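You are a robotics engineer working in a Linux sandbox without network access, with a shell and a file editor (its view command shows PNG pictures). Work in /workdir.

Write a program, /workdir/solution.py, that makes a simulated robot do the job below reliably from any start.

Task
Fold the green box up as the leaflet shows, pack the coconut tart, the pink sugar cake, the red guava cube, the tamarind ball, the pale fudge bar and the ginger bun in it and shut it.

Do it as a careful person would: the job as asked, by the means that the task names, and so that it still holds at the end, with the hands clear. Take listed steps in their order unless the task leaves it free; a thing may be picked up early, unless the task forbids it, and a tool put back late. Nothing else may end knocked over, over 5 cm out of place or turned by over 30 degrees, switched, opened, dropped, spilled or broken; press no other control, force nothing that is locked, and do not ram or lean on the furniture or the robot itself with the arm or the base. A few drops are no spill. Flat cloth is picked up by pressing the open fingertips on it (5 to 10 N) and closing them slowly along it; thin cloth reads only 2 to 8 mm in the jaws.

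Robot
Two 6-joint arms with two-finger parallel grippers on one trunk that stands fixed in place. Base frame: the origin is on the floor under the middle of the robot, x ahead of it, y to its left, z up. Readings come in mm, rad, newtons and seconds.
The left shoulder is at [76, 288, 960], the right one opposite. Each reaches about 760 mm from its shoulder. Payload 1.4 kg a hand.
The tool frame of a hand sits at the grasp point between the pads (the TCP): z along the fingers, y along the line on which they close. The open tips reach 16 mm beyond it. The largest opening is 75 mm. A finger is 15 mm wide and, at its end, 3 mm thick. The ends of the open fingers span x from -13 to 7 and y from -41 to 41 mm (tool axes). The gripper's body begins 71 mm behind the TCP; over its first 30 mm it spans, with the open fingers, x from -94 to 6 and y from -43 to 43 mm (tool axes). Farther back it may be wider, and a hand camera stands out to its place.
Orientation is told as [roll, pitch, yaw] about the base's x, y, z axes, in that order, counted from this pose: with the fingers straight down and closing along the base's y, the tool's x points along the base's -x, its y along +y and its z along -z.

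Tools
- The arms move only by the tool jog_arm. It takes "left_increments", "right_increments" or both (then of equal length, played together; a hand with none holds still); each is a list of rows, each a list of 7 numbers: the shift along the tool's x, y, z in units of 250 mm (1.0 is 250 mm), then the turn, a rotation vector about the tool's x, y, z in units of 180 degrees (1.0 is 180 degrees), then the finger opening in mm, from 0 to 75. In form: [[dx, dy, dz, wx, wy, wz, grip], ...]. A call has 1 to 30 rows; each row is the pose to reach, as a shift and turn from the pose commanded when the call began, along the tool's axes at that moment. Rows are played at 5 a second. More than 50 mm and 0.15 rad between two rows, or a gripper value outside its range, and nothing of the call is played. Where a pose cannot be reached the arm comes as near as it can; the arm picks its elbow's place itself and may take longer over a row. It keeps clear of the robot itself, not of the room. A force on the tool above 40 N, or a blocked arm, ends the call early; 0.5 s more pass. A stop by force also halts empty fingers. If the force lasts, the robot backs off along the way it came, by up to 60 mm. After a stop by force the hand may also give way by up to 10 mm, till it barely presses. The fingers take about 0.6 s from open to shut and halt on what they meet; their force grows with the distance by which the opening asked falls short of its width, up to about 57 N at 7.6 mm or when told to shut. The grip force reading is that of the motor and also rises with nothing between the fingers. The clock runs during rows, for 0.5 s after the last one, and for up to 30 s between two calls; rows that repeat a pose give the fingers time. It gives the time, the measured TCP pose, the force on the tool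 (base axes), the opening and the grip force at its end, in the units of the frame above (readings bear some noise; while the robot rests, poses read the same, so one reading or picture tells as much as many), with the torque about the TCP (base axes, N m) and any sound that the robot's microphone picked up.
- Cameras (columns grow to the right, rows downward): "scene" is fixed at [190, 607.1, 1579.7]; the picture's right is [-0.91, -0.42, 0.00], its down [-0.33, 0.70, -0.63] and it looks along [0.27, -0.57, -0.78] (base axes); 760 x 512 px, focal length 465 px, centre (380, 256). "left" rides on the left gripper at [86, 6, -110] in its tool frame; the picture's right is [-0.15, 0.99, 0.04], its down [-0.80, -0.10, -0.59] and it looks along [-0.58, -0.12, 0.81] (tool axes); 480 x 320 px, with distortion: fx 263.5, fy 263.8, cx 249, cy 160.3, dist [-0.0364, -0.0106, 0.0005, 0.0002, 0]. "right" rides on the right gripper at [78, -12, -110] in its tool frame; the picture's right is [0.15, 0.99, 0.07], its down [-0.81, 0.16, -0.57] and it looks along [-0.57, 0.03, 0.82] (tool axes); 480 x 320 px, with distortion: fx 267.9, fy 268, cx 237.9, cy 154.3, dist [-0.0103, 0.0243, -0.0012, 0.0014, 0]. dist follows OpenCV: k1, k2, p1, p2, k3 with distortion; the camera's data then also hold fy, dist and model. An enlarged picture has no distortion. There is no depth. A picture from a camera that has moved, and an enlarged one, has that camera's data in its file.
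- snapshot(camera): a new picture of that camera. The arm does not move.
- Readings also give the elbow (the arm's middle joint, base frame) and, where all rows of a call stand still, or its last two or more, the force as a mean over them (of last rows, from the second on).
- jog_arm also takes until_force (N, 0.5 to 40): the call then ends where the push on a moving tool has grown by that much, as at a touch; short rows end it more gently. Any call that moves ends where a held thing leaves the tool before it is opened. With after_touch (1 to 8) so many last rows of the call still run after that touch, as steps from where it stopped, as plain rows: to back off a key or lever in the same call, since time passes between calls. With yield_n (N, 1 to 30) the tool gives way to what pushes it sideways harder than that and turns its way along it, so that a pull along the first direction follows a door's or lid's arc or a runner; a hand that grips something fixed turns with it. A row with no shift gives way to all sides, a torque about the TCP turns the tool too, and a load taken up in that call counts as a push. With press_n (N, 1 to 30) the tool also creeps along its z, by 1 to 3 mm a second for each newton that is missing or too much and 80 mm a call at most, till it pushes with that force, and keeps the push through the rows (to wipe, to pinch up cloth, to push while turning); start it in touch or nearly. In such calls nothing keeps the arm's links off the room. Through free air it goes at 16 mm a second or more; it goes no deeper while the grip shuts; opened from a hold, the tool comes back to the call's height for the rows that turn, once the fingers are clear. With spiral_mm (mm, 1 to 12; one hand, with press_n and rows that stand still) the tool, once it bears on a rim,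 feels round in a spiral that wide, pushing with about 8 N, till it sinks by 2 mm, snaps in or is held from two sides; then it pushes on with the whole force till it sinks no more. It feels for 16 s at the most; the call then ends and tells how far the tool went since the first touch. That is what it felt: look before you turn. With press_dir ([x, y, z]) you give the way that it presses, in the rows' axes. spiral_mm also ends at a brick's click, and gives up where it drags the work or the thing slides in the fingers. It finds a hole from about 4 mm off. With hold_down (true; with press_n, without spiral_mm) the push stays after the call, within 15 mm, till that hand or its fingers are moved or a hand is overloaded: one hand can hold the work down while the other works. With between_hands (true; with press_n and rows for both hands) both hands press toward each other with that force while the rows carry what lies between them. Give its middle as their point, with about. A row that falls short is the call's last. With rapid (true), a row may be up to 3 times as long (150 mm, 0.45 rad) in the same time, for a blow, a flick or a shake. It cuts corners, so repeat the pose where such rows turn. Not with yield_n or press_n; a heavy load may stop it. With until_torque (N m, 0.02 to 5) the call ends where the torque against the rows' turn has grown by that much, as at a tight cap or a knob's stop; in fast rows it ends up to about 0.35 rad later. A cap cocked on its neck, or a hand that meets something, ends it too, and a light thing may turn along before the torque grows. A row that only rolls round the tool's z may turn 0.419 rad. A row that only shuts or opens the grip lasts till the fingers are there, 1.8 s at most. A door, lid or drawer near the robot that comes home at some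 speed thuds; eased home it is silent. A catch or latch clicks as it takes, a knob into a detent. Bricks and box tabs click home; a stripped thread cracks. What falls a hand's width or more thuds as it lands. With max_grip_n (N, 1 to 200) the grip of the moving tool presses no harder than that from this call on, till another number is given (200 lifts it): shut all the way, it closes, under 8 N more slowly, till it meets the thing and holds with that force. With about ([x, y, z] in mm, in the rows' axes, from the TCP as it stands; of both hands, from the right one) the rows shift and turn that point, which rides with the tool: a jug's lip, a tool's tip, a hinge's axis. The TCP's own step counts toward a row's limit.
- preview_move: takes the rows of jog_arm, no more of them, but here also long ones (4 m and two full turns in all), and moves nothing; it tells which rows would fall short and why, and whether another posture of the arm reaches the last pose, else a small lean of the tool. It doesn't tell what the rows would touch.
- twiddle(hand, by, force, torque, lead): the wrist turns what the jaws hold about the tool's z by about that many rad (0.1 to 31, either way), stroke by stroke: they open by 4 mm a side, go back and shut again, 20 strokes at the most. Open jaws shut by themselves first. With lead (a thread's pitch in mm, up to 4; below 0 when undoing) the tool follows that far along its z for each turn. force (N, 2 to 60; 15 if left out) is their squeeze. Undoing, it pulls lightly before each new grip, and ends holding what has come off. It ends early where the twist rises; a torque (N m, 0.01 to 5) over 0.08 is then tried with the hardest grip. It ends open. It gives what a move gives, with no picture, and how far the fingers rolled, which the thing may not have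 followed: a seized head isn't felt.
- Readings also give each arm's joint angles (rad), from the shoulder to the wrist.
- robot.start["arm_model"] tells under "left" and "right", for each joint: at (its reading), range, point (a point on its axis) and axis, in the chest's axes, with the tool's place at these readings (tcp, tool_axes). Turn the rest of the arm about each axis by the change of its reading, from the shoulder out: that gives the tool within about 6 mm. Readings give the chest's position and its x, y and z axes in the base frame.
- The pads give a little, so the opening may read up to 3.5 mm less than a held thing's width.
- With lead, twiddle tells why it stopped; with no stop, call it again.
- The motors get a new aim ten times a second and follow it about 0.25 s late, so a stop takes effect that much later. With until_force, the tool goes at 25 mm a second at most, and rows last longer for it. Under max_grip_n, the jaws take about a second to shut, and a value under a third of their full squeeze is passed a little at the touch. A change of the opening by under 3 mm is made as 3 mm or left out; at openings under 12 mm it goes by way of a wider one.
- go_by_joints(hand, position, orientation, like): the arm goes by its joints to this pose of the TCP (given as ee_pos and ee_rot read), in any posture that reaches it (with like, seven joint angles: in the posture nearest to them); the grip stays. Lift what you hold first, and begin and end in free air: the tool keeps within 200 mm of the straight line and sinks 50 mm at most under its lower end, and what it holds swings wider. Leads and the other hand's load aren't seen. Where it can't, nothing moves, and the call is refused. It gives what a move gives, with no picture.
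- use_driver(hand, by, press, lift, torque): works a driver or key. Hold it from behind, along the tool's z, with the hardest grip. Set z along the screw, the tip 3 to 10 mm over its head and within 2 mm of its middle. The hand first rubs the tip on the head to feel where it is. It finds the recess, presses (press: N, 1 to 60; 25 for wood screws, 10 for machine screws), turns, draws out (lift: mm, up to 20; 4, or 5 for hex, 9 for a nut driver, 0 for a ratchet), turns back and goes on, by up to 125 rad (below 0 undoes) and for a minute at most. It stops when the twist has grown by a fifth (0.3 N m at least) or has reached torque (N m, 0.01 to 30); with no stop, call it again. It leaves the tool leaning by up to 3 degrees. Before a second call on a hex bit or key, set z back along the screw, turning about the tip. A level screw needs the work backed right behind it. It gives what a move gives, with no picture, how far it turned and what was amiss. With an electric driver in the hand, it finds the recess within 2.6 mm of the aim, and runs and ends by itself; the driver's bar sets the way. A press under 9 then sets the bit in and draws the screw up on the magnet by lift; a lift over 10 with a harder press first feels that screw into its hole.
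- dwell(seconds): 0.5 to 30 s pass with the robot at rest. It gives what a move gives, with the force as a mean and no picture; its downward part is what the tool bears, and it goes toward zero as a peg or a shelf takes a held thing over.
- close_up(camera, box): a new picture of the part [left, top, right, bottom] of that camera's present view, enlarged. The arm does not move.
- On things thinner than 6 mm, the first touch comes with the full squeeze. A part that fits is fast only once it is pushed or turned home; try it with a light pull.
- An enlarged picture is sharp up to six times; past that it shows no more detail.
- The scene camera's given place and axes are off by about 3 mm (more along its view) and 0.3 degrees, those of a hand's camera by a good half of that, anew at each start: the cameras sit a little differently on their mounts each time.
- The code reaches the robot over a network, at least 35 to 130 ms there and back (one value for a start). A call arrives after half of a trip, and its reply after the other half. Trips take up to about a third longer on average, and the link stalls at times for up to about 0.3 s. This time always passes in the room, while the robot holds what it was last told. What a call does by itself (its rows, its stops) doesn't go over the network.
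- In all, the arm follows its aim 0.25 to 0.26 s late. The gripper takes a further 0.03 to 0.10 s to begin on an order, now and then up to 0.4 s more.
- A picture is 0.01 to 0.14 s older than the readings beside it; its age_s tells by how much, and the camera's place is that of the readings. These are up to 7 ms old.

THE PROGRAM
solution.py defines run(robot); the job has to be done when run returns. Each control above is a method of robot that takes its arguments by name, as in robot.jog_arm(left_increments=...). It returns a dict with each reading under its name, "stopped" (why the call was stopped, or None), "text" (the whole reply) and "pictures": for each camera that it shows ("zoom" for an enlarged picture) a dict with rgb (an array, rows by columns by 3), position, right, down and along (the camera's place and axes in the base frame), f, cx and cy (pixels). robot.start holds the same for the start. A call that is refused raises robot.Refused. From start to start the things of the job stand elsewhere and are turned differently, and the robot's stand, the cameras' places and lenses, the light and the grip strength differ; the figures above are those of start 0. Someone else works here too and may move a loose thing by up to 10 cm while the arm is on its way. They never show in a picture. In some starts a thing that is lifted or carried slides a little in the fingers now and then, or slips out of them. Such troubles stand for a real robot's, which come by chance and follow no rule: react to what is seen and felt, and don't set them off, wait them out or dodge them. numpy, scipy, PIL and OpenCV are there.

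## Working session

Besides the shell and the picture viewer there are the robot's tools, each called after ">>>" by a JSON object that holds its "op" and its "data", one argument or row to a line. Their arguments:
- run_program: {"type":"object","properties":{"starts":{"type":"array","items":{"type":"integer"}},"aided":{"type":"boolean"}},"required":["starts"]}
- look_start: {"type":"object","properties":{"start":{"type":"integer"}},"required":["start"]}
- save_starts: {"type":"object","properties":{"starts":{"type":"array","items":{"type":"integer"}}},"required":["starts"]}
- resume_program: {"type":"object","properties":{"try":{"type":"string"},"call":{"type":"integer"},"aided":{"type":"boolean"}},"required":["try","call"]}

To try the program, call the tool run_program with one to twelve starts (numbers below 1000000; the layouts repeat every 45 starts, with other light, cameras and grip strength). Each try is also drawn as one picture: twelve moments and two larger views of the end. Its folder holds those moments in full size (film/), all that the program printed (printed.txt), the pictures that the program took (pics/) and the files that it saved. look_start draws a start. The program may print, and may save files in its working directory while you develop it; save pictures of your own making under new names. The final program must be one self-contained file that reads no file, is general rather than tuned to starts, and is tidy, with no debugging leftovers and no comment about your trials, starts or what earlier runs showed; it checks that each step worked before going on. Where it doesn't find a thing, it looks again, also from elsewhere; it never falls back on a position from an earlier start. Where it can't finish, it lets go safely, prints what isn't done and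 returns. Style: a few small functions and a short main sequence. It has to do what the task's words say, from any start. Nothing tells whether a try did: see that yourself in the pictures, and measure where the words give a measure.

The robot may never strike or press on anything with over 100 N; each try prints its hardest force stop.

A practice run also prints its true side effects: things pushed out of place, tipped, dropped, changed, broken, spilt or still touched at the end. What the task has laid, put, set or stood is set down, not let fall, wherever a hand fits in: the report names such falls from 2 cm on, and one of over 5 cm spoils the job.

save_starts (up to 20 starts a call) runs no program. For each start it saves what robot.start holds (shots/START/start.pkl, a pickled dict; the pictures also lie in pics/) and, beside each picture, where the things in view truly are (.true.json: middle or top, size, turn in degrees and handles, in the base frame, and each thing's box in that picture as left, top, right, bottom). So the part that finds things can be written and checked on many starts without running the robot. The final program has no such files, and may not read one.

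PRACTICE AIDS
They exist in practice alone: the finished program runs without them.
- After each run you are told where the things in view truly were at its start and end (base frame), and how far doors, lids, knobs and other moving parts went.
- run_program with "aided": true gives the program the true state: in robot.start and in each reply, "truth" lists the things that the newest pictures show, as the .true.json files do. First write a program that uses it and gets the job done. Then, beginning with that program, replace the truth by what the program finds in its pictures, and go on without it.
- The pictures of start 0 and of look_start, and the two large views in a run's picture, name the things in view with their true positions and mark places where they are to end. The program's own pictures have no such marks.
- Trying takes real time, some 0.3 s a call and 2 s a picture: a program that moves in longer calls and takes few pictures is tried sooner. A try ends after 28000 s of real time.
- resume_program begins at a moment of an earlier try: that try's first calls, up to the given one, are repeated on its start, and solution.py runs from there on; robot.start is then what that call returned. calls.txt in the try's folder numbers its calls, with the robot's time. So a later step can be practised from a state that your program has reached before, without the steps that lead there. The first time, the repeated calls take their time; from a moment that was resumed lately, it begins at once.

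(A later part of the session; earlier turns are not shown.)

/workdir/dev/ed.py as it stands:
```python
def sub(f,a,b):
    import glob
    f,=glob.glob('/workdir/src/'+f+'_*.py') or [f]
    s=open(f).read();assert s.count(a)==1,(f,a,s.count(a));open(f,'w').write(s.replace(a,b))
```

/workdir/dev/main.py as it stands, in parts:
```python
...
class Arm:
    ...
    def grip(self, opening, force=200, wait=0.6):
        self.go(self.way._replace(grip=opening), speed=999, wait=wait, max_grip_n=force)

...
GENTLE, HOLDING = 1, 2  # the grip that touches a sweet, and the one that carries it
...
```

```bash
cd /workdir && cat src/f_pack.py && cat dev/build.sh && wc -l src/*.py
```

```text
# ---------------------------------------------------------------- packing

# Tint is log(red / green), log(green / blue). Size and middle are those of the coloured part.
Kind = namedtuple("Kind", "tint size middle round")
KINDS = {"coconut tart": Kind((0.28, 0.5), (45, 45, 20), 10, True),
         "pink sugar cake": Kind((0.4, -0.17), (41, 35, 10), 18, False),
         "red guava cube": Kind((0.75, -0.06), (34, 32, 24), 12, False),
         "tamarind ball": Kind((0.25, 0.3), (36, 36, 27), 13, True),
         "pale fudge bar": Kind((0.11, 0.28), (46, 26, 21), 10, False),
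         "ginger bun": Kind((0.33, 0.85), (48, 48, 23), 11, True)}
Sweet = namedtuple("Sweet", "name p yaw whole")
FLOOR = 3.5  # of the baking tray
GENTLE, HOLDING = 1, 2  # the grip that touches a sweet, and the one that carries it
SLOTS = [(x, y) for y in (36, -23) for x in (58, 0, -58)]


def patches(chart):
    """The patches of a chart that are wide enough for a sweet, parted at their necks."""
    cores, count = ndimage.label(ndimage.distance_transform_edt(chart) > 6.5, np.ones((3, 3)))
    gap, nearest = ndimage.distance_transform_edt(cores == 0, return_indices=True)
    labels = cores[tuple(nearest)] * chart * (gap < 14)
    return [labels == label + 1 for label in range(count)]


def halves(blob, tints):
    """The parts of a patch that has two colours."""
    colours = tints[:, blob]
    shade = ndimage.uniform_filter(np.tensordot(np.linalg.eigh(np.cov(colours))[1][:, 1], tints, 1), 3)
    lighter = shade > np.percentile(shade[blob], [12, 88]).mean()
    return patches(blob & lighter) + patches(blob & ~lighter)


def sweets_in(view, table):
    """The sweets in a view, as patches warmer than what lies around them. A whole one shows just its outline."""
    grid = np.moveaxis(np.mgrid[180:840:1.5, -680:400:1.5, :1], 0, -1)[:, :, 0]
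    pixels = view.project(grid + (table + FLOOR + 12) * Z)
    clear = sample(view.clear, pixels) > 0
    red, green, blue = (np.log(sample(plane, pixels, 1) + 0.01) for plane in np.moveaxis(view.rgb, 2, 0))
    warmth = cv2.medianBlur((red - np.minimum(green, blue)) * (red > green) * clear, 3)
    warmth = ndimage.white_tophat(warmth, 45)
    chart = ndimage.binary_fill_holes(warmth > np.clip(0.36 * ndimage.maximum_filter(warmth, 13), 0.12, 0.23))
    tints = np.array([red - green, green - blue])

    def named(blob):
        tint = np.median(tints[:, blob], axis=1)
        misfit, name, p, yaw = min(matched(view, pixels[blob], tint, name, table) for name in KINDS)
        return misfit, Sweet(name, p, yaw, misfit < 6.5 and clear[ndimage.binary_dilation(blob)].all())

    for blob in patches(chart):
        blob = ndimage.binary_opening(ndimage.binary_fill_holes(blob & (warmth > 0.52 * np.median(warmth[blob]))))
        found = [named(blob)]
        if found[0][0] > 11:  # one sweet may stand behind another
            found = [part for part in map(named, halves(blob, tints)) if part[0] < min(10, found[0][0] - 4)] or found
        yield from (sweet for misfit, sweet in found if misfit < 15)


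def matched(view, spots, tint, name, table):
    """How badly a blob fits a kind of sweet, with the place and turn that fit best."""
    kind, directions = KINDS[name], polar(np.arange(0, 180, 10))
    points = view.on_level(spots, table + FLOOR + kind.middle)
    p, yaws = points.mean(0), np.arange(0, 1 if kind.round else 180, 4)
    shape = np.array(list(itertools.product(np.linspace(-1, 1, 6 if kind.round else 2), repeat=3)))
    shape = (unit(shape) if kind.round else shape) * kind.size / 2
    shadows = np.array([view.on_level(view.project(p + shape @ turn(Z, yaw).T), p[2]) for yaw in yaws])
    excess = np.ptp(points[:, :2] @ directions, axis=0) - np.ptp(shadows[..., :2] @ directions, axis=1)
    misfits = excess.std(1) + 0.4 * np.abs(excess.mean(1))
    hue = np.log(complex(*tint) / complex(*kind.tint))
    return misfits.min() + np.hypot(3 * hue.real, 10 * hue.imag), name, p, yaws[misfits.argmin()]


def bearing(arm, point):
    return np.degrees(np.arctan2(*(point - arm.points[0])[1::-1]))


def inside(box, sweet):
    return (np.abs((sweet.p - box.place.origin) @ box.place.R)[:2] < [113, 86]).all()


def view_of(arm, target, height):
    """A picture of a point on the table from as straight above as the arm gets."""
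    back = -heading(bearing(arm, target))
    ways = (gaze(arm, target, target + height * Z + gap * back, back) for gap in range(20, 400, 15))
    arm.swing(first(arm, (way for way in ways if way.p[2] > target[2] + 70)))
    return hand_view(arm)


def searching_views(right, box):
    """Views of the table from near to far, and last from the fixed camera."""
    floor = box.place.origin * Z
    for spot in ((370, -150), (480, -150), (600, -170), (690, -190), (450, -400), (590, -430),
                 (340, 10), (500, 30), (300, -200), (320, -430), (690, -420)):
        yield view_of(right, floor + [*spot, 15], 270)
    rest(right, 1.2)
    yield scene_view(right.robot, floor + list(itertools.product((270, 760), (-520, 60), [0])))


def grasps(arm, middle, floor, least, turns=range(-90, 91, 6)):
    """Ways to hold a thing from all sides, each with the least lean that is within reach."""
    outward, aslant = bearing(arm, middle), np.interp(middle[0], [222, 250], [9, 0])  # away from the trunk
    for yaw in outward + np.array(turns):
        for tilt in range(least, 50, 3):
            R, height = turn(Y, aslant) @ turn(Z, yaw) @ turn(Y, -tilt) @ DOWN, floor + 0.09 * tilt + 0.3 * aslant
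            way = Way(middle + (height - middle[2]) / R[2, 2] * R[:, 2] + 3 * R[:, 0], R, 0)
            steps = 5 * heading(outward), 60 * Z - 15 * R[:, 2]
            if all(arm.solve(way._replace(p=way.p + step)) is not None for step in steps):
                if all(arm.clears_trunk(backed(arm, way, *step)) for step in ((0, 0), (55, 20))):
                    yield yaw, tilt, way
                break


def backed(arm, way, back, up):
    return shifted(arm, way, up * Z - back * way.R[:, 2])


def second_look(right, sweet, table):
    """The step from where a sweet was thought to be to the line on which it is seen, or None if it is not there."""
    view = hand_view(right)
    for seen in sorted(sweets_in(view, table), key=lambda other: apart(other.p, sweet.p))[:1]:
        sight, gap = unit(seen.p - view.p), apart(seen.p, sweet.p)
        step = np.cross(sight, np.cross(seen.p - sweet.p, sight))
        if gap < 16 or gap < 32 and np.linalg.norm(step) < 10:
            return np.clip(step, -16 + 12 * Z, 16 - 12 * Z) * seen.whole
    return None


def take(right, way):
    right.settle(backed(right, way, 18, 15), 3)
    right.settle(way, 3)
    right.grip(0, GENTLE, 2.4)
    right.settle(backed(right, right.way, 0, 5), 2.5)  # fingers that rub on the tray or its rim do not shut
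    for _ in range(4):
        width = right.width
        right.grip(0, GENTLE, 0.2)
        if width - right.width < 0.5:
            break
    right.grip(0, HOLDING, 0.6)


def pick(right, box, sweet, others, choices):
    """Take a sweet lightly by two sides that are free. Gives the hand's lean, or None if it needs a new look."""
    kind, table = KINDS[sweet.name], box.place.origin[2]

    def cost(yaw, tilt, way):
        skew = 0 if kind.round else abs((yaw - sweet.yaw + 45) % 90 - 45)
        tips = way.p + np.outer([-0.5, 0.5], span(yaw) * way.R[:, 1])
        crowded = np.maximum(0, [KINDS[other.name].size[0] / 2 + 14 - apart(tips, other.p) for other in others]).sum()
        repeated = sum(apart(way.p, old.p) < 25 and abs(way.R[:, 1] @ old.R[:, 1]) > 0.9 for old in box.tried)
        return tilt + skew + 4 * crowded + 12 * repeated + 0.3 * span(yaw) + 0.1 * abs(yaw - bearing(right, way.p))

    def span(yaw):
        return min(75, 20 + (kind.size[0] if kind.round else np.abs(polar(yaw - sweet.yaw + 90)) @ kind.size[:2]))

    yaw, tilt, way = min(choices, key=lambda choice: cost(*choice))
    familiar = any(apart(way.p, old.p) < 15 for old in box.tried)
    box.tried.append(way)
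    right.swing(backed(right, way._replace(grip=75), 55, 20))
    right.settle(backed(right, way._replace(grip=75), 32, 14), 4)
    step = second_look(right, sweet, table)
    if step is not None:
        way = shifted(right, way, step)
    elif not familiar:
        return None
    take(right, way._replace(grip=span(yaw)))
    return tilt


def berth(right, box, slot, tilt=0):
    """The lean and the way point for setting a sweet down in a slot, clear of the front wall."""
    least = min(tilt, 39 if slot[1] < 0 else 30)
    choices = list(grasps(right, box.place.at(*slot, CARD + 11), box.place.origin[2] + CARD + 1, least, (-12, 0, 12)))
    if not choices:
        raise Trouble("the right hand cannot reach into the box")
    return min(choices, key=lambda choice: choice[1] + 0.2 * abs(choice[0] - 55))[1:]


def put(right, way):
    right.swing(backed(right, way, 15, 55))
    right.settle(backed(right, way, 0, 32), 3)
    if right.width > 12:
        right.settle(way, 3)
    right.taken_at = None
    right.grip(right.width + 9, GENTLE)
    right.go(backed(right, right.way, 28, 8), backed(right, right.way, 32, 66))


def transfer(right, box, way):
    """Lift the held sweet and set it down. If it slips out, the hand goes up and it is looked for again."""
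    right.taken_at = right.way
    try:
        right.go(backed(right, right.way, 0, 16), backed(right, right.way, 25, 42), speed=80, wait=0.6)
        if right.width > 12:
            box.cleared.append(right.taken_at)
            put(right, way)
    except Trouble as trouble:
        if "left the tool" not in str(trouble):
            raise
        right.taken_at = None
        right.go(backed(right, right.way._replace(grip=60), 40, 35))
    right.taken_at = None
    right.grip(75, GENTLE, 0)


def packed(left, box):
    """How many sweets the left hand's camera sees in the box, and the points that they cover."""
    view = survey(left, box, (8, 8), slant=5, side=100, distance=335)
    rest(left, 0.8)
    grid = np.moveaxis(np.mgrid[-102:102:1.5, -72:90:1.5, :1], 0, -1)[:, :, 0]
    pixels = view.project(box.place.at(0, 0, 18) + grid @ box.place.R.T)
    redness = sample(np.log(view.rgb[..., 0] / view.rgb[..., 1]), pixels, 1)
    chart = sample(view.clear, pixels) & (redness > 0.25 * np.percentile(redness, 25))
    chart = ndimage.binary_opening(chart, iterations=3)
    return len(patches(chart)), grid[chart]


def loose_in(view, box, point):
    """The sweets outside the box, by their distance from a point. They lie not far from those taken before."""
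    sweets = [sweet for sweet in sweets_in(view, box.place.origin[2])
              if not inside(box, sweet) and all(apart(sweet.p, way.p) < 340 for way in box.cleared)]
    return sorted(sweets, key=lambda sweet: apart(sweet.p, point))


def sightings(right, box):
    """Loose sweets that a second look from nearby bears out, each followed by its neighbours."""
    for view in searching_views(right, box):
        for guess in loose_in(view, box, right.points[0]):
            near = loose_in(view_of(right, guess.p, 205), box, guess.p)
            if near and apart(near[0].p, guess.p) < 30:
                yield near


def draw_tray(right, box, far, *others):
    """Slide the baking tray a little into reach, with the fingertips pressed on a spot that was cleared."""
    spots = [way for way in box.cleared if way.R[2, 2] < -0.76 and all(apart(way.p, s.p) > 48 for s in (far, *others))]
    inward, step = X if far.p[0] < 290 else -heading(bearing(right, far.p)), min(30, 40 - box.tray_drawn)
    if not spots or step < 6:
        raise Trouble(f"the {far.name} is out of reach")
    begin = min(spots, key=lambda way: apart(way.p, far.p + 100 * inward))._replace(grip=30)
    end, force = begin._replace(p=begin.p + step * inward), 8 * inward - 13 * Z
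    right.swing(backed(right, begin, 30, 30))
    right.settle(begin, 3)
    box.tray_drawn += step
    right.go(begin._replace(force=force), end._replace(force=force), speed=30, wait=0.4)
    right.go(end, backed(right, end, 30, 30))
    for sweet in loose_in(view_of(right, far.p, 205), box, far.p + step / 2 * inward)[:1]:
        box.tray_drawn -= np.clip(step - apart(sweet.p, far.p), -10, step - 5)  # the fingers may have slipped


def fetch(right, box, slot):
    """Go for the nearest loose sweet, to bring it to a slot. Tells whether there was one."""
    floor, least, beyond = box.place.origin[2] + FLOOR, max(0, berth(right, box, slot)[0] - 6), []
    for sweet, *others in sightings(right, box):
        choices = list(grasps(right, np.r_[sweet.p[:2], floor + 11], floor + 2, least))
        if not choices:
            beyond.append([sweet, *others])
        elif sum(apart(sweet.p, old.p) < 25 for old in box.tried) < 4:
            tilt = pick(right, box, sweet, others, choices)
            if tilt is not None:
                transfer(right, box, berth(right, box, slot, tilt)[1])
            return True
    if beyond:
        draw_tray(right, box, *min(beyond, key=lambda near: apart(near[0].p, right.points[0])))
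    return bool(beyond)


def pack(left, right, box):
    for _ in range(20):
        rest(right, -0.3)
        seen, covered = packed(left, box)
        box.sweets, box.covered = box.sweets + (len(covered) > box.covered + 250), len(covered)
        if box.sweets == len(KINDS):
            return
        slot = max(SLOTS, key=lambda slot: apart(covered, [*slot, 0]).min(initial=24))
        if not fetch(right, box, slot):
            break
    box.tried.clear()
    if seen < len(KINDS):
        raise Trouble(f"only {seen} sweets are seen in the box")
cat /workdir/src/[a-z]_*.py > /workdir/dev/main.py
  300 src/a_arm.py
  215 src/b_see.py
  111 src/c_cal.py
  114 src/d_box.py
  492 src/e_fold.py
  279 src/f_pack.py
  110 src/g_shut.py
   47 src/z_main.py
 1668 total
```

```bash
cd /workdir && grep -n "GENTLE\|HOLDING" src/*.py && cat src/z_main.py && cat dev/full.py && cat dev/ed.py
```

```text
src/f_pack.py:15:GENTLE, HOLDING = 1, 2  # the grip that touches a sweet, and the one that carries it
src/f_pack.py:131:    right.grip(0, GENTLE, 2.4)
src/f_pack.py:135:        right.grip(0, GENTLE, 0.2)
src/f_pack.py:138:    right.grip(0, HOLDING, 0.6)
src/f_pack.py:184:    right.grip(right.width + 9, GENTLE)
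src/f_pack.py:202:    right.grip(75, GENTLE, 0)


# ---------------------------------------------------------------- the job

STEPS = [get_bearings, sides_up, ears_in, front_wall_up, front_wall_over, back_wall_up,
         wings_up, flap_in, set_down, pack, lid_over, shut]


def let_go(arm, box):
    """Put back a held sweet, stop pressing, open the hand and draw it clear."""
    if arm.taken_at:
        worked(box.robot, put, arm, arm.taken_at)
    arm.taken_at = None
    if arm.way.p[2] < box.place.origin[2] + 150:
        worked(box.robot, arm.step, arm.pose()[0] + 2 * Z - arm.way.p, speed=60)
        worked(box.robot, release, arm, 72)
    worked(box.robot, rest, arm, 0.3)


def find_again(left, right, box):
    """Look for the box with the fixed camera, and then with the hand's."""
    moved = [name for name, i in INDEX.items() if box[name] != box.seen[4 + i]]
    worked(box.robot, overview, left, box, *moved)
    survey(left, box, (0, 170 if box["base"] > 15 else 70 * (box["back"] > 15)), *moved)


def attempt(step, left, right, box, tries=6):
    """Do a step. Where it goes wrong, let go, look at the box and begin the step anew."""
    look = measure_lid if step is shut else find_again
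    for _ in range(tries):
        if worked(box.robot, step, left, right, box):
            return True
        for arm in [left] if box["base"] > 30 else [right, left]:  # the right hand props a tipped tray
            let_go(arm, box)
        if step is not get_bearings and not any(worked(box.robot, look, left, right, box) for _ in range(2)):
            break
    return False


def run(robot):
    box = Box(robot)
    left, right = Arm(robot, "left", box), Arm(robot, "right", box)
    left.other, right.other = right, left
    undone = [step.__name__ for step in itertools.dropwhile(lambda step: attempt(step, left, right, box), STEPS)]
    for arm in left, right:
        let_go(arm, box)
    print("Not done: " + ", ".join(undone) if undone else "The box is folded, packed and shut.")
import sys
sys.path.insert(0,'/workdir/dev')
import harness,main
harness.spy_shut();harness.mark('clasp','lock_tabs')
def run(robot): harness.go(robot,fix=False,tries=6)
def sub(f,a,b):
    import glob
    f,=glob.glob('/workdir/src/'+f+'_*.py') or [f]
    s=open(f).read();assert s.count(a)==1,(f,a,s.count(a));open(f,'w').write(s.replace(a,b))
```

```bash
cd /workdir && cat src/a_arm.py
```

```text
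"""Fold the green box as the leaflet shows, pack the six sweets in it and shut it.

A model of the box, with an angle for each crease, is fitted to the pictures. It serves to calibrate
the soft arms, to aim each move and to check each step. Lengths are in mm, forces in N, and angles
in degrees except for the joints'. The near side of the box is its -x side, the far side its +x side.
"""
import copy
import functools
import itertools
import re
from collections import namedtuple

import cv2
import numpy as np
from scipy import ndimage
from scipy.optimize import least_squares
from scipy.spatial.transform import Rotation

X, Y, Z = np.eye(3)
DOWN = np.diag([-1.0, 1.0, -1.0])
TIP = np.array([1.0, 0.0, 16.0])
JOINTS = [0, 1, 3, 4, 5, 6]
STIFFNESS = np.array([70, 70, 70, 30, 10, 10]) * 1000.0  # N mm per rad
FLEX = 0.1
TRUNK = 175, 865  # its front and its top
TABLE = 740  # the usual height, from which the measuring begins
CARD = 3.0
NEAR, FAR = -1, 1
# Points on the fingers, the gripper's body and its camera, from the fingertips.
HAND = np.array([point for part in ([(0,), (-35, 0, 35), (0, -25, -50)], [(-45,), (-40, 0, 40), (-45,)],
                                    [(-94, -45, 5), (-45, 0, 45), (-80, -115)], [(60, 100), (-20, 20), (-110, -145)])
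                 for point in itertools.product(*part)])

# A place for the fingertips, with the opening, and the force that they apply
# at `lever` mm along the closing line.
Way = namedtuple("Way", "p R grip force lever", defaults=(0 * Z, 0.0))


class Trouble(Exception):
    """A step did not go as planned."""


def worked(robot, action, *arguments, **options):
    try:
        action(*arguments, **options)
    except (Trouble, robot.Refused) as trouble:
        print(f"{action.__name__}: {trouble}")
        return False
    return True


def turn(axis, degrees):
    return cv2.Rodrigues(np.radians(degrees) * np.asarray(axis, float))[0]


def exp(vector):
    return cv2.Rodrigues(np.asarray(vector, float))[0]


def log(R):
    return Rotation.from_matrix(R).as_rotvec()


def polar(degrees):
    return np.array([np.cos(np.radians(degrees)), np.sin(np.radians(degrees))])


def unit(vectors):
    return vectors / (np.linalg.norm(vectors, axis=-1, keepdims=True) + 1e-12)


def dot(a, b):
    return (a * b).sum(-1)


def apart(a, b):
    return np.linalg.norm((a - b)[..., :2], axis=-1)


def rotated(axes, vectors):
    return np.einsum("nij,nj->ni", axes, vectors)


def in_trunk(points, margin=0):
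    return (points[:, ::2] - margin < TRUNK).all(1)


def roomy(way):
    """Whether hand and wrist keep well clear of the robot's trunk."""
    return (way.p - 180 * way.R[:, 2])[0] > 210 and not in_trunk(way.p + HAND @ way.R.T, 25).any()


def camera_place(picture):
    axes = np.transpose([picture[key] for key in ("right", "down", "along")])
    return np.array(picture["position"], float), Rotation.from_matrix(axes).as_matrix()


# ---------------------------------------------------------------- the arms

class Arm:
    """One soft arm, with its joint offsets, friction and give made up for."""

    def __init__(self, robot, name, box):
        self.robot, self.name, self.box, self.other = robot, name, box, None
        model, chest = robot.start["arm_model"][name], np.array(robot.start["chest position"])
        self.zero, self.range, self.points, self.axes = (
            np.array(model[key])[JOINTS] for key in ("at", "range", "point", "axis"))
        self.points += chest
        self.axes /= np.linalg.norm(self.axes, axis=1, keepdims=True)
        self.tool = Rotation.from_matrix(np.transpose(model["tool_axes"])).as_matrix()
        self.tip = model["tcp"] + chest + self.tool @ TIP
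        eye, axes = camera_place(robot.start["pictures"][name])
        self.eye, self.eye_axes = self.tool.T @ (eye - self.tip), self.tool.T @ axes
        self.q = self.aim = self.command = self.zero
        self.offset, self.shift = np.zeros(6), np.zeros(3)
        self.lead = np.array([[-4, -25, -19, -14, -13, -13], [4, 23, 10, 15, 14, 12]]) / 1000
        self.sense, self.nudge = np.zeros((2, 6))
        self.way = Way(*self.pose(), 75)
        self.reply, self.adrift, self.taken_at, self.clicks = robot.start, False, None, 0

    def forward(self, q):
        """Fingertip place, tool axes and Jacobian at these joint angles."""
        R, shift, axes, points = np.eye(3), self.shift, [], []
        for axis, point, angle in zip(self.axes, self.points, q - self.zero):
            axes.append(R @ axis)
            points.append(R @ point + shift)
            step = exp(axis * angle)
            shift, R = shift + R @ (point - step @ point), R @ step
        p = R @ self.tip + shift
        return p, R @ self.tool, np.vstack([np.cross(axes, p - points).T, np.transpose(axes)])

    def pose(self):
        return self.forward(self.q + self.offset)[:2]

    def solve(self, way, seed=None, margin=0.03):
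        """Joint readings for a way point, or None where it is out of reach."""
        if seed is None:
            x, y, _ = way.p - 170 * way.R[:, 2] - self.points[0]
            seed = np.array([np.arctan2(y, x) * self.axes[0, 2], 0.7, 1.6, 0.5, 1.57, 0])
        q = seed
        for _ in range(40):
            p, R, J = self.forward(q + self.offset)
            error = np.r_[way.p - p, 200 * log(way.R @ R.T)]
            if np.abs(error).max() < 0.05:
                return q
            J[3:] *= 200
            step = np.linalg.solve(J.T @ J + 10 * np.eye(6), J.T @ error)
            q = np.clip(q + step * min(1, 0.4 / np.abs(step).max()), *(self.range + [margin, -margin]).T)
        return None

    def clears_trunk(self, way):
        """Whether the hand keeps off the trunk, as the robot reckons it from its readings."""
        q = self.solve(way)
        if q is None:
            return False
        p, R, _ = self.forward(q)
        return not in_trunk(p - self.shift + HAND @ R.T, 9).any()

    def joints(self, way, seed=None):
        q = self.solve(way, seed)
        if q is None:
            raise Trouble(f"the {self.name} hand cannot reach {np.round(way.p)}")
        return q

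    def lines(self, ways, speed, count=None):
        """Joint aims, five a second, along straight lines through the way points."""
        path, a, q = [], self.way, self.aim
        for b in ways:
            twist = log(b.R @ a.R.T)
            length = max(np.linalg.norm(b.p - a.p), 150 * np.linalg.norm(twist),
                         abs(b.grip - a.grip) / 1.5, 1.5 * np.linalg.norm(b.force - a.force))
            steps = count or max(1, int(np.ceil(5 * length / speed)))
            for t in np.arange(1, steps + 1) / steps:
                p, _, grip, force, lever = (u + t * (v - u) for u, v in zip(a, b))
                way = Way(p, exp(t * twist) @ a.R, grip, force, lever)
                q = self.joints(way, q)
                path.append((q, way))
            a = b
        return path

    def go(self, *ways, speed=120, wait=0.0, **options):
        """Straight through the way points, then `wait` seconds at the last."""
        path = self.lines(ways, speed)
        self.play(path + path[-1:] * int(5 * wait), options)

    def go_both(self, mine, others, steps):
        """Both hands in step, with so many rows for each pair of way points."""
        self.play(self.lines(mine, 0, steps), {}, self.other.lines(others, 0, steps))

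    def swing(self, way):
        """Through free air by the joints, and over the box if that is in the way."""
        if self.adrift:
            self.rejoin()
        routes = []
        for lift in 0, 45, 90, 140:
            level = min(self.way.p[2], way.p[2]) + lift
            ends = [self.solve(end._replace(p=np.maximum(end.p, [-np.inf, -np.inf, level]))) for end in (self.way, way)]
            corners = [self.aim] + [q for q in ends if lift and q is not None] + [self.joints(way)]
            route = np.vstack([np.linspace(a, b, int(np.abs(b - a).max() / 0.022) + 2)[1:]
                               for a, b in zip(corners, corners[1:])])
            swept = np.vstack([p + HAND @ R.T for p, R, _ in map(self.forward, route + self.offset)])
            touches = self.box.touches(swept) + in_trunk(swept).sum()
            routes.append((touches, lift, route[::-5][::-1]))
            if not touches:
                break
        self.play([(q, way) for q in min(routes)[2]], {})

    def settle(self, way, tolerance=2.0):
        """Go to a free way point and nudge the joints until the readings agree with it."""
        before = self.q
        self.go(way, speed=70, wait=0.4)
        for j in np.flatnonzero((self.q - before) * self.sense > 0.01):
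            side = int(self.sense[j] > 0)
            self.lead[side, j] += np.clip(self.command[j] - self.q[j] - self.lead[side, j], -0.015, 0.015) / 4
        for _ in range(4):
            if np.linalg.norm(self.pose()[0] - way.p) < tolerance:
                return
            miss = np.where(np.abs(self.aim - self.q) > 0.003, self.aim - self.q, 0)
            self.nudge = np.where(miss * self.sense < 0, 0, self.nudge + np.clip(0.8 * miss, -0.015, 0.015))
            self.sense = np.where(miss, np.sign(miss), self.sense)
            self.go(way, wait=0.2)

    def commands(self, path):
        """Joint commands that lead the aims by friction and load."""
        commands, last = [], self.motor if self.way.force.any() else self.q
        previous = self.command
        for q, way in path:
            _, R, J = self.forward(q + self.offset)
            give = J.T @ np.r_[way.force, np.cross(way.lever * R[:, 1], way.force)] / STIFFNESS
            motor = q + FLEX * give
            self.nudge = self.nudge * np.exp(-np.abs(motor - last) / 0.03)
            self.sense, last = np.clip(self.sense + (motor - last) / 0.0012, -1, 1), motor
            lead = self.lead.mean(0) + self.sense * (self.lead[1] - self.lead[0]) / 2
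            command = np.clip(motor + give + lead + self.nudge, *(self.range + [0.01, -0.01]).T)
            step = J @ (command - previous)
            count = int(max(np.linalg.norm(step[:3]) / 44, np.linalg.norm(step[3:]) / 0.14)) + 1
            commands += [(c, way.grip) for c in np.linspace(previous, command, count + 1)[1:]]
            previous = command
        (self.aim, self.way), self.motor = path[-1], last
        return commands

    def rows(self, commands):
        p0, R0, _ = self.forward(self.command)
        rows = []
        for self.command, grip in commands:
            p, R, _ = self.forward(self.command)
            shift = R0.T @ (p - R @ TIP - p0) + TIP
            rows.append(np.r_[shift / 250, log(R0.T @ R) / np.pi, np.clip(grip, 0, 75)].tolist())
        return rows

    def play(self, path, options, others=None):
        plans = {arm: arm.commands(aims) for arm, aims in ((self, path), (self.other, others)) if aims}
        length = max(map(len, plans.values()))
        for i in range(0, length, 30):
            rows = {arm.name + "_increments": arm.rows((plan + plan[-1:] * length)[i:min(i + 30, length)])
                    for arm, plan in plans.items()}
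            reply = self.robot.jog_arm(**rows, **options)
            self.read(reply)
            short = re.search(".*out of reach.*", reply["text"])
            if reply["stopped"] or short:
                others = others or [(self.other.aim, self.other.way)]
                self.lose_track()
                self.other.lose_track()
                snap = re.search(r"row (\d+).*left the tool", reply["stopped"] or "")
                if "passed its limit" in (reply["stopped"] or "") and path[-1][1].force.any():
                    return  # it was meant to press
                if not snap or self.taken_at and self.shuts_on_nothing():
                    raise Trouble(reply["stopped"] or short[0])
                done = min(i + int(snap[1]), length - 1) / length  # card that snaps over is no reason to stop
                return self.play(path[int(done * len(path)):], options, others[int(done * len(others)):])

    def shuts_on_nothing(self):
        self.read(self.robot.jog_arm(**{self.name + "_increments": [[0] * 7] * 4}))
        return self.width < 12

    def read(self, reply):
        self.clicks += reply["text"].partition("heard:")[2].partition("\n")[0].count("click")
        for arm in (self, self.other):
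            arm.reply, arm.q = reply, np.array(reply[arm.name + "_joint angles"])[JOINTS]

    def lose_track(self):
        self.aim = self.command = self.q
        self.way, self.adrift = Way(*self.pose(), self.way.grip), True

    def rejoin(self):
        """Set the robot's own commanded pose anew, after a move that was cut short."""
        p, R, _ = self.forward(self.command)
        self.read(self.robot.go_by_joints(hand=self.name, position=(p - R @ TIP - self.shift).tolist(),
                                          orientation=Rotation.from_matrix(R @ DOWN).as_euler("xyz").tolist()))
        self.adrift = False

    def grip(self, opening, force=200, wait=0.6):
        self.go(self.way._replace(grip=opening), speed=999, wait=wait, max_grip_n=force)

    def step(self, vector, speed=120):
        self.go(self.way._replace(p=self.way.p + vector, force=0 * Z), speed=speed)

    @property
    def width(self):
        return self.reply[self.name + "_gripper_width"]
```

```bash
cd /workdir/dev && cat > /tmp/e.py <<'EOF'
from ed import sub
sub('f', "GENTLE, HOLDING = 1, 2  # the grip that touches a sweet, and the one that carries it\n", "GENTLE = 2  # the grip on a sweet\n")
sub('f', "    right.grip(0, HOLDING, 0.6)\n", "")
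EOF
PYTHONPATH=. python /tmp/e.py && sh build.sh && cp main.py ../solution.py && python -m pyflakes main.py; (timeout 500 python dry2.py 3 > /tmp/d1.txt 2>&1 &  timeout 500 python dry3.py 5 1 > /tmp/d2.txt 2>&1; wait); tail -5 /tmp/d1.txt /tmp/d2.txt
```

```text
python3.13: No module named pyflakes
tail: option used in invalid context -- 5
```

```bash
cd /workdir && cat /tmp/d1.txt | tail -n 5; echo ---; cat /tmp/d2.txt | tail -n 5; cmp dev/main.py solution.py; rm -rf /tmp/src_174; cp -r src /tmp/src_174; nproc
```

```text
flap_in 53 {'z': (34, 'flap_in:1203>fold_up:853')}
set_down 11 {}
pack 117 {'plate': (25, 'transfer:1426>put:1416')}
lid_over 9 {}
shut 193 {}
---
2
```

>>> {"op": "run_program", "data": {
  "starts": [78,73,77,123]
}}

```text
start 78: the program ran to its end; ended at 1886 s after 920 calls; force stops 0; side effects: sweet tray was pushed out of place; picture: runs/174_start78/film.png
truly, at the start (base frame, mm): green box middle [312.0, 288.0, 741.0], turned -33.0 degrees; coconut tart middle [416.0, -68.0, 754.0], turned -46.0 degrees; green box inside top [313.0, 289.0, 743.0], turned -33.0 degrees; pink sugar cake middle [391.0, 12.0, 755.0], turned 38.0 degrees; red guava cube middle [299.0, -24.0, 757.0], turned -84.0 degrees; tamarind ball middle [329.0, -73.0, 758.0], turned -94.0 degrees; pale fudge bar middle [242.0, -107.0, 755.0], turned -63.0 degrees; ginger bun middle [225.0, -34.0, 755.0], turned 129.0 degrees; baking tray middle [311.0, -63.0, 744.0], turned 107.0 degrees; green box front wall middle [256.0, 202.0, 741.0], turned to -0.0 degrees (shut 90.0, open 0.0); green box wall top middle [242.0, 181.0, 741.0], turned to -0.0 degrees (shut 90.0, open 0.0); green box inner wall middle [229.0, 161.0, 741.0], turned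 to 0.0 degrees (shut 90.0, open 0.0); green box right front ear middle [362.0, 130.0, 741.0], turned to 0.0 degrees (shut 90.0, open 0.0); green box right side middle [420.0, 218.0, 741.0], turned to 0.0 degrees (shut 90.0, open 0.0); green box left side middle [205.0, 358.0, 741.0], turned to 0.0 degrees (shut 90.0, open 0.0); green box back wall middle [369.0, 374.0, 741.0], turned to -0.0 degrees (shut 90.0, open 0.0)
truly, at the end (base frame, mm): green box middle [413.0, 208.0, 741.0], turned 68.0 degrees; coconut tart middle [451.0, 251.0, 753.0], turned 41.0 degrees; green box inside top [411.0, 208.0, 743.0], turned 68.0 degrees; pink sugar cake middle [430.0, 199.0, 754.0], turned 123.0 degrees; red guava cube middle [355.0, 166.0, 756.0], turned -62.0 degrees; tamarind ball middle [379.0, 222.0, 757.0], turned -10.0 degrees; pale fudge bar middle [408.0, 144.0, 754.0], turned -55.0 degrees; ginger bun middle [403.0, 279.0, 754.0], turned 135.0 degrees; green box right back ear middle [373.0, 313.0, 763.0], turned to 93.2 degrees (shut 90.0, open 0.0); green box back wall middle [337.0, 238.0, 763.0], turned to 89.7 degrees (shut 90.0, open 0.0); green box right lid wing middle [449.0, 304.0, 764.0], turned to 87.4 degrees (shut 90.0, open 0.0); green box right side middle [453.0, 306.0, 763.0], turned to 89.6 degrees (shut 90.0, open 0.0); green box lid middle [408.0, 209.0, 781.0], turned to 92.9 degrees (shut 90.0, open 0.0); green box left back ear middle [311.0, 160.0, 763.0], turned to 93.2 degrees (shut 90.0, open 0.0); green box wall top middle [486.0, 178.0, 785.0], turned to 80.4 degrees (shut 90.0, open 0.0); green box lid flap middle [476.0, 182.0, 761.0], turned to 98.4 degrees (shut 90.0, open 0.0)
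truly, parts that move: green box front wall turns from 90 (shut) to 0 (open) degrees: -0 at the start, -1.3 to 91.1 on the way, 89.4 at the end; green box wall top turns from 90 (shut) to 0 (open) degrees: -0 at the start, -0.1 to 98.6 on the way, 80.4 at the end; green box inner wall turns from 90 (shut) to 0 (open) degrees: 0 at the start, 0 to 110.9 on the way, 98.5 at the end; green box right front ear turns from 90 (shut) to 0 (open) degrees: 0 at the start, -27.8 to 150.7 on the way, 89.6 at the end; green box right side turns from 90 (shut) to 0 (open) degrees: 0 at the start, 0 to 147.9 on the way, 89.6 at the end; green box left side turns from 90 (shut) to 0 (open) degrees: 0 at the start, 0 to 133.4 on the way, 89.6 at the end; green box back wall turns from 90 (shut) to 0 (open) degrees: -0 at the start, -0.5 to 90 on the way, 89.7 at the end; green box left back ear turns from 90 (shut) to 0 (open) degrees: 0 at the start, -0.3 to 149.9 on the way, 93.2 at the end
shut: the lid is not shut
The box is folded, packed and shut.

start 73: the program ran to its end; ended at 1918 s after 940 calls; force stops 0; side effects: none; picture: runs/174_start73/film.png
truly, at the start (base frame, mm): green box middle [340.0, 138.0, 747.0], turned 39.0 degrees; coconut tart middle [589.0, -170.0, 760.0], turned 40.0 degrees; green box inside top [338.0, 139.0, 748.0], turned 39.0 degrees; pink sugar cake middle [551.0, -126.0, 762.0], turned 31.0 degrees; red guava cube middle [539.0, -242.0, 763.0], turned 112.0 degrees; tamarind ball middle [487.0, -172.0, 764.0], turned -7.0 degrees; pale fudge bar middle [509.0, -294.0, 759.0], turned -67.0 degrees; ginger bun middle [463.0, -226.0, 760.0], turned -177.0 degrees; green box front wall middle [405.0, 58.0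, 747.0], turned to -0.0 degrees (shut 90.0, open 0.0); green box left side middle [240.0, 57.0, 747.0], turned to 0.0 degrees (shut 90.0, open 0.0); green box back wall middle [274.0, 218.0, 747.0], turned to -0.0 degrees (shut 90.0, open 0.0); green box wall top middle [421.0, 38.0, 747.0], turned to -0.0 degrees (shut 90.0, open 0.0); green box left front ear middle [307.0, -25.0, 747.0], turned to 0.0 degrees (shut 90.0, open 0.0); green box inner wall middle [436.0, 19.0, 747.0], turned to -0.0 degrees (shut 90.0, open 0.0); green box left back ear middle [176.0, 136.0, 747.0], turned to 0.0 degrees (shut 90.0, open 0.0); green box right side middle [439.0, 219.0, 747.0], turned to 0.0 degrees (shut 90.0, open 0.0)
truly, at the end (base frame, mm): green box middle [415.0, 209.0, 747.0], turned 66.0 degrees; coconut tart middle [412.0, 143.0, 758.0], turned 140.0 degrees; green box inside top [413.0, 210.0, 748.0], turned 66.0 degrees; pink sugar cake middle [360.0, 168.0, 760.0], turned -152.0 degrees; red guava cube middle [434.0, 199.0, 762.0], turned -149.0 degrees; tamarind ball middle [460.0, 251.0, 763.0], turned 97.0 degrees; pale fudge bar middle [383.0, 222.0, 758.0], turned 124.0 degrees; ginger bun middle [407.0, 279.0, 759.0], turned -70.0 degrees; green box right back ear middle [376.0, 316.0, 768.0], turned to 89.5 degrees (shut 90.0, open 0.0); green box back wall middle [340.0, 242.0, 768.0], turned to 88.7 degrees (shut 90.0, open 0.0); green box right lid wing middle [452.0, 305.0, 770.0], turned to 87.5 degrees (shut 90.0, open 0.0); green box right side middle [458.0, 307.0, 768.0], turned to 89.9 degrees (shut 90.0, open 0.0); green box lid middle [410.0, 211.0, 786.0], turned to 93.9 degrees (shut 90.0, open 0.0); green box left back ear middle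 [311.0, 165.0, 768.0], turned to 91.2 degrees (shut 90.0, open 0.0); green box wall top middle [487.0, 178.0, 790.0], turned to 80.6 degrees (shut 90.0, open 0.0); green box lid flap middle [477.0, 182.0, 766.0], turned to 97.8 degrees (shut 90.0, open 0.0)
truly, parts that move: green box front wall turns from 90 (shut) to 0 (open) degrees: -0 at the start, -1 to 91.2 on the way, 89.4 at the end; green box left side turns from 90 (shut) to 0 (open) degrees: 0 at the start, 0 to 142.8 on the way, 89.5 at the end; green box back wall turns from 90 (shut) to 0 (open) degrees: -0 at the start, -0.3 to 88.7 on the way, 88.7 at the end; green box wall top turns from 90 (shut) to 0 (open) degrees: -0 at the start, -0.1 to 98.8 on the way, 80.6 at the end; green box left front ear turns from 90 (shut) to 0 (open) degrees: 0 at the start, -14.5 to 149.3 on the way, 89.5 at the end; green box inner wall turns from 90 (shut) to 0 (open) degrees: -0 at the start, -0 to 111.3 on the way, 98.3 at the end; green box left back ear turns from 90 (shut) to 0 (open) degrees: 0 at the start, -14.8 to 147.2 on the way, 91.2 at the end; green box right side turns from 90 (shut) to 0 (open) degrees: 0 at the start, 0 to 147.5 on the way, 89.9 at the end
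The box is folded, packed and shut.

start 77: the program ran to its end; ended at 2015 s after 1021 calls; force stops 1, the hardest at 40 N; side effects: none; picture: runs/174_start77/film.png
truly, at the start (base frame, mm): green box middle [343.0, -8.0, 746.0], turned 3.0 degrees; coconut tart middle [583.0, -277.0, 759.0], turned 151.0 degrees; green box inside top [343.0, -6.0, 748.0], turned 3.0 degrees; pink sugar cake middle [524.0, -313.0, 759.0], turned -9.0 degrees; red guava cube middle [531.0, -205.0, 761.0], turned -97.0 degrees; tamarind ball middle [492.0, -254.0, 763.0], turned -132.0 degrees; pale fudge bar middle [452.0, -392.0, 759.0], turned 130.0 degrees; ginger bun middle [401.0, -318.0, 761.0], turned 89.0 degrees; green box left side middle [215.0, -14.0, 746.0], turned to 0.0 degrees (shut 90.0, open 0.0); green box left front ear middle [221.0, -119.0, 746.0], turned to 0.0 degrees (shut 90.0, open 0.0); green box front wall middle [348.0, -111.0, 746.0], turned to -0.0 degrees (shut 90.0, open 0.0); green box left back ear middle [211.0, 89.0, 746.0], turned to 0.0 degrees (shut 90.0, open 0.0); green box wall top middle [350.0, -136.0, 746.0], turned to -0.0 degrees (shut 90.0, open 0.0); green box back wall middle [339.0, 95.0, 746.0], turned to -0.0 degrees (shut 90.0, open 0.0); green box inner wall middle [351.0, -160.0, 746.0], turned to 0.0 degrees (shut 90.0, open 0.0); green box right side middle [471.0, -2.0, 746.0], turned to 0.0 degrees (shut 90.0, open 0.0)
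truly, at the end (base frame, mm): green box middle [424.0, 198.0, 746.0], turned 65.0 degrees; coconut tart middle [365.0, 157.0, 758.0], turned -93.0 degrees; green box inside top [422.0, 198.0, 748.0], turned 65.0 degrees; pink sugar cake middle [389.0, 212.0, 758.0], turned 122.0 degrees; red guava cube middle [469.0, 235.0, 760.0], turned 25.0 degrees; tamarind ball middle [417.0, 259.0, 762.0], turned -19.0 degrees; pale fudge bar middle [418.0, 129.0, 758.0], turned -56.0 degrees; ginger bun middle [445.0, 183.0, 760.0], turned -151.0 degrees; green box right back ear middle [388.0, 306.0, 768.0], turned to 89.6 degrees (shut 90.0, open 0.0); green box back wall middle [350.0, 233.0, 768.0], turned to 89.4 degrees (shut 90.0, open 0.0); green box right lid wing middle [465.0, 292.0, 769.0], turned to 87.4 degrees (shut 90.0, open 0.0); green box right side middle [469.0, 294.0, 768.0], turned to 89.4 degrees (shut 90.0, open 0.0); green box lid middle [419.0, 200.0, 786.0], turned to 93.3 degrees (shut 90.0, open 0.0); baking tray middle [501.0, -294.0, 748.0], turned 135.0 degrees; green box left back ear middle [317.0, 157.0, 768.0], turned to 89.6 degrees (shut 90.0, open 0.0); green box wall top middle [495.0, 164.0, 790.0], turned to 80.1 degrees (shut 90.0, open 0.0)
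truly, parts that move: green box left side turns from 90 (shut) to 0 (open) degrees: 0 at the start, 0 to 129.8 on the way, 89.4 at the end; green box left front ear turns from 90 (shut) to 0 (open) degrees: 0 at the start, -0.2 to 149.1 on the way, 89.5 at the end; green box front wall turns from 90 (shut) to 0 (open) degrees: -0 at the start, -1.5 to 90.9 on the way, 89.4 at the end; green box left back ear turns from 90 (shut) to 0 (open) degrees: 0 at the start, -0.4 to 149.1 on the way, 89.6 at the end; green box wall top turns from 90 (shut) to 0 (open) degrees: -0 at the start, -0.1 to 98.5 on the way, 80.1 at the end; green box back wall turns from 90 (shut) to 0 (open) degrees: -0 at the start, -0.3 to 89.4 on the way, 89.4 at the end; green box inner wall turns from 90 (shut) to 0 (open) degrees: 0 at the start, 0 to 111.2 on the way, 98.8 at the end; green box right side turns from 90 (shut) to 0 (open) degrees: 0 at the start, 0 to 145.6 on the way, 89.4 at the end
sides_up: the fingers missed the panel
wings_up: the left hand cannot reach [530. 380. 827.]
The box is folded, packed and shut.

start 123: the program ran to its end; ended at 1876 s after 919 calls; force stops 0; side effects: none; picture: runs/174_start123/film.png
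truly, at the start (base frame, mm): green box middle [312.0, 288.0, 741.0], turned -33.0 degrees; coconut tart middle [416.0, -68.0, 754.0], turned -46.0 degrees; green box inside top [313.0, 289.0, 743.0], turned -33.0 degrees; pink sugar cake middle [391.0, 12.0, 755.0], turned 38.0 degrees; red guava cube middle [299.0, -24.0, 757.0], turned -84.0 degrees; tamarind ball middle [329.0, -73.0, 758.0], turned -94.0 degrees; pale fudge bar middle [242.0, -107.0, 755.0], turned -63.0 degrees; ginger bun middle [225.0, -34.0, 755.0], turned 129.0 degrees; baking tray middle [311.0, -63.0, 744.0], turned 107.0 degrees; green box right front ear middle [362.0, 130.0, 741.0], turned to 0.0 degrees (shut 90.0, open 0.0); green box wall top middle [242.0, 181.0, 741.0], turned to -0.0 degrees (shut 90.0, open 0.0); green box inner wall middle [229.0, 160.0, 741.0], turned to 0.0 degrees (shut 90.0, open 0.0); green box front wall middle [256.0, 202.0, 741.0], turned to -0.0 degrees (shut 90.0, open 0.0); green box right side middle [420.0, 218.0, 741.0], turned to 0.0 degrees (shut 90.0, open 0.0); green box right back ear middle [476.0, 303.0, 741.0], turned to 0.0 degrees (shut 90.0, open 0.0); green box back wall middle [369.0, 374.0, 741.0], turned to -0.0 degrees (shut 90.0, open 0.0)
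truly, at the end (base frame, mm): green box middle [420.0, 196.0, 741.0], turned 66.0 degrees; coconut tart middle [359.0, 161.0, 753.0], turned 43.0 degrees; green box inside top [419.0, 197.0, 743.0], turned 66.0 degrees; pink sugar cake middle [465.0, 243.0, 754.0], turned 117.0 degrees; red guava cube middle [382.0, 214.0, 756.0], turned -55.0 degrees; tamarind ball middle [407.0, 275.0, 757.0], turned -20.0 degrees; pale fudge bar middle [442.0, 193.0, 754.0], turned -58.0 degrees; ginger bun middle [421.0, 137.0, 754.0], turned 164.0 degrees; green box right back ear middle [382.0, 303.0, 763.0], turned to 89.4 degrees (shut 90.0, open 0.0); green box back wall middle [345.0, 230.0, 763.0], turned to 88.3 degrees (shut 90.0, open 0.0); green box right side middle [463.0, 294.0, 763.0], turned to 89.9 degrees (shut 90.0, open 0.0); green box lid middle [414.0, 199.0, 781.0], turned to 94.2 degrees (shut 90.0, open 0.0); green box left back ear middle [316.0, 153.0, 763.0], turned to 91.2 degrees (shut 90.0, open 0.0); green box wall top middle [492.0, 165.0, 785.0], turned to 80.8 degrees (shut 90.0, open 0.0); green box lid flap middle [481.0, 169.0, 761.0], turned to 97.1 degrees (shut 90.0, open 0.0); green box inner wall middle [488.0, 166.0, 765.0], turned to 98.1 degrees (shut 90.0, open 0.0)
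truly, parts that move: green box right front ear turns from 90 (shut) to 0 (open) degrees: 0 at the start, -33.7 to 150.4 on the way, 89.6 at the end; green box wall top turns from 90 (shut) to 0 (open) degrees: -0 at the start, -0.1 to 98.6 on the way, 80.8 at the end; green box inner wall turns from 90 (shut) to 0 (open) degrees: 0 at the start, 0 to 107.3 on the way, 98.1 at the end; green box front wall turns from 90 (shut) to 0 (open) degrees: -0 at the start, -0.5 to 90.8 on the way, 89.4 at the end; green box right side turns from 90 (shut) to 0 (open) degrees: 0 at the start, 0 to 149.5 on the way, 89.9 at the end; green box right back ear turns from 90 (shut) to 0 (open) degrees: 0 at the start, -34.3 to 149.8 on the way, 89.4 at the end; green box back wall turns from 90 (shut) to 0 (open) degrees: -0 at the start, -0.5 to 89.4 on the way, 88.3 at the end; green box left back ear turns from 90 (shut) to 0 (open) degrees: 0 at the start, -4 to 149.4 on the way, 91.2 at the end
The box is folded, packed and shut.
```

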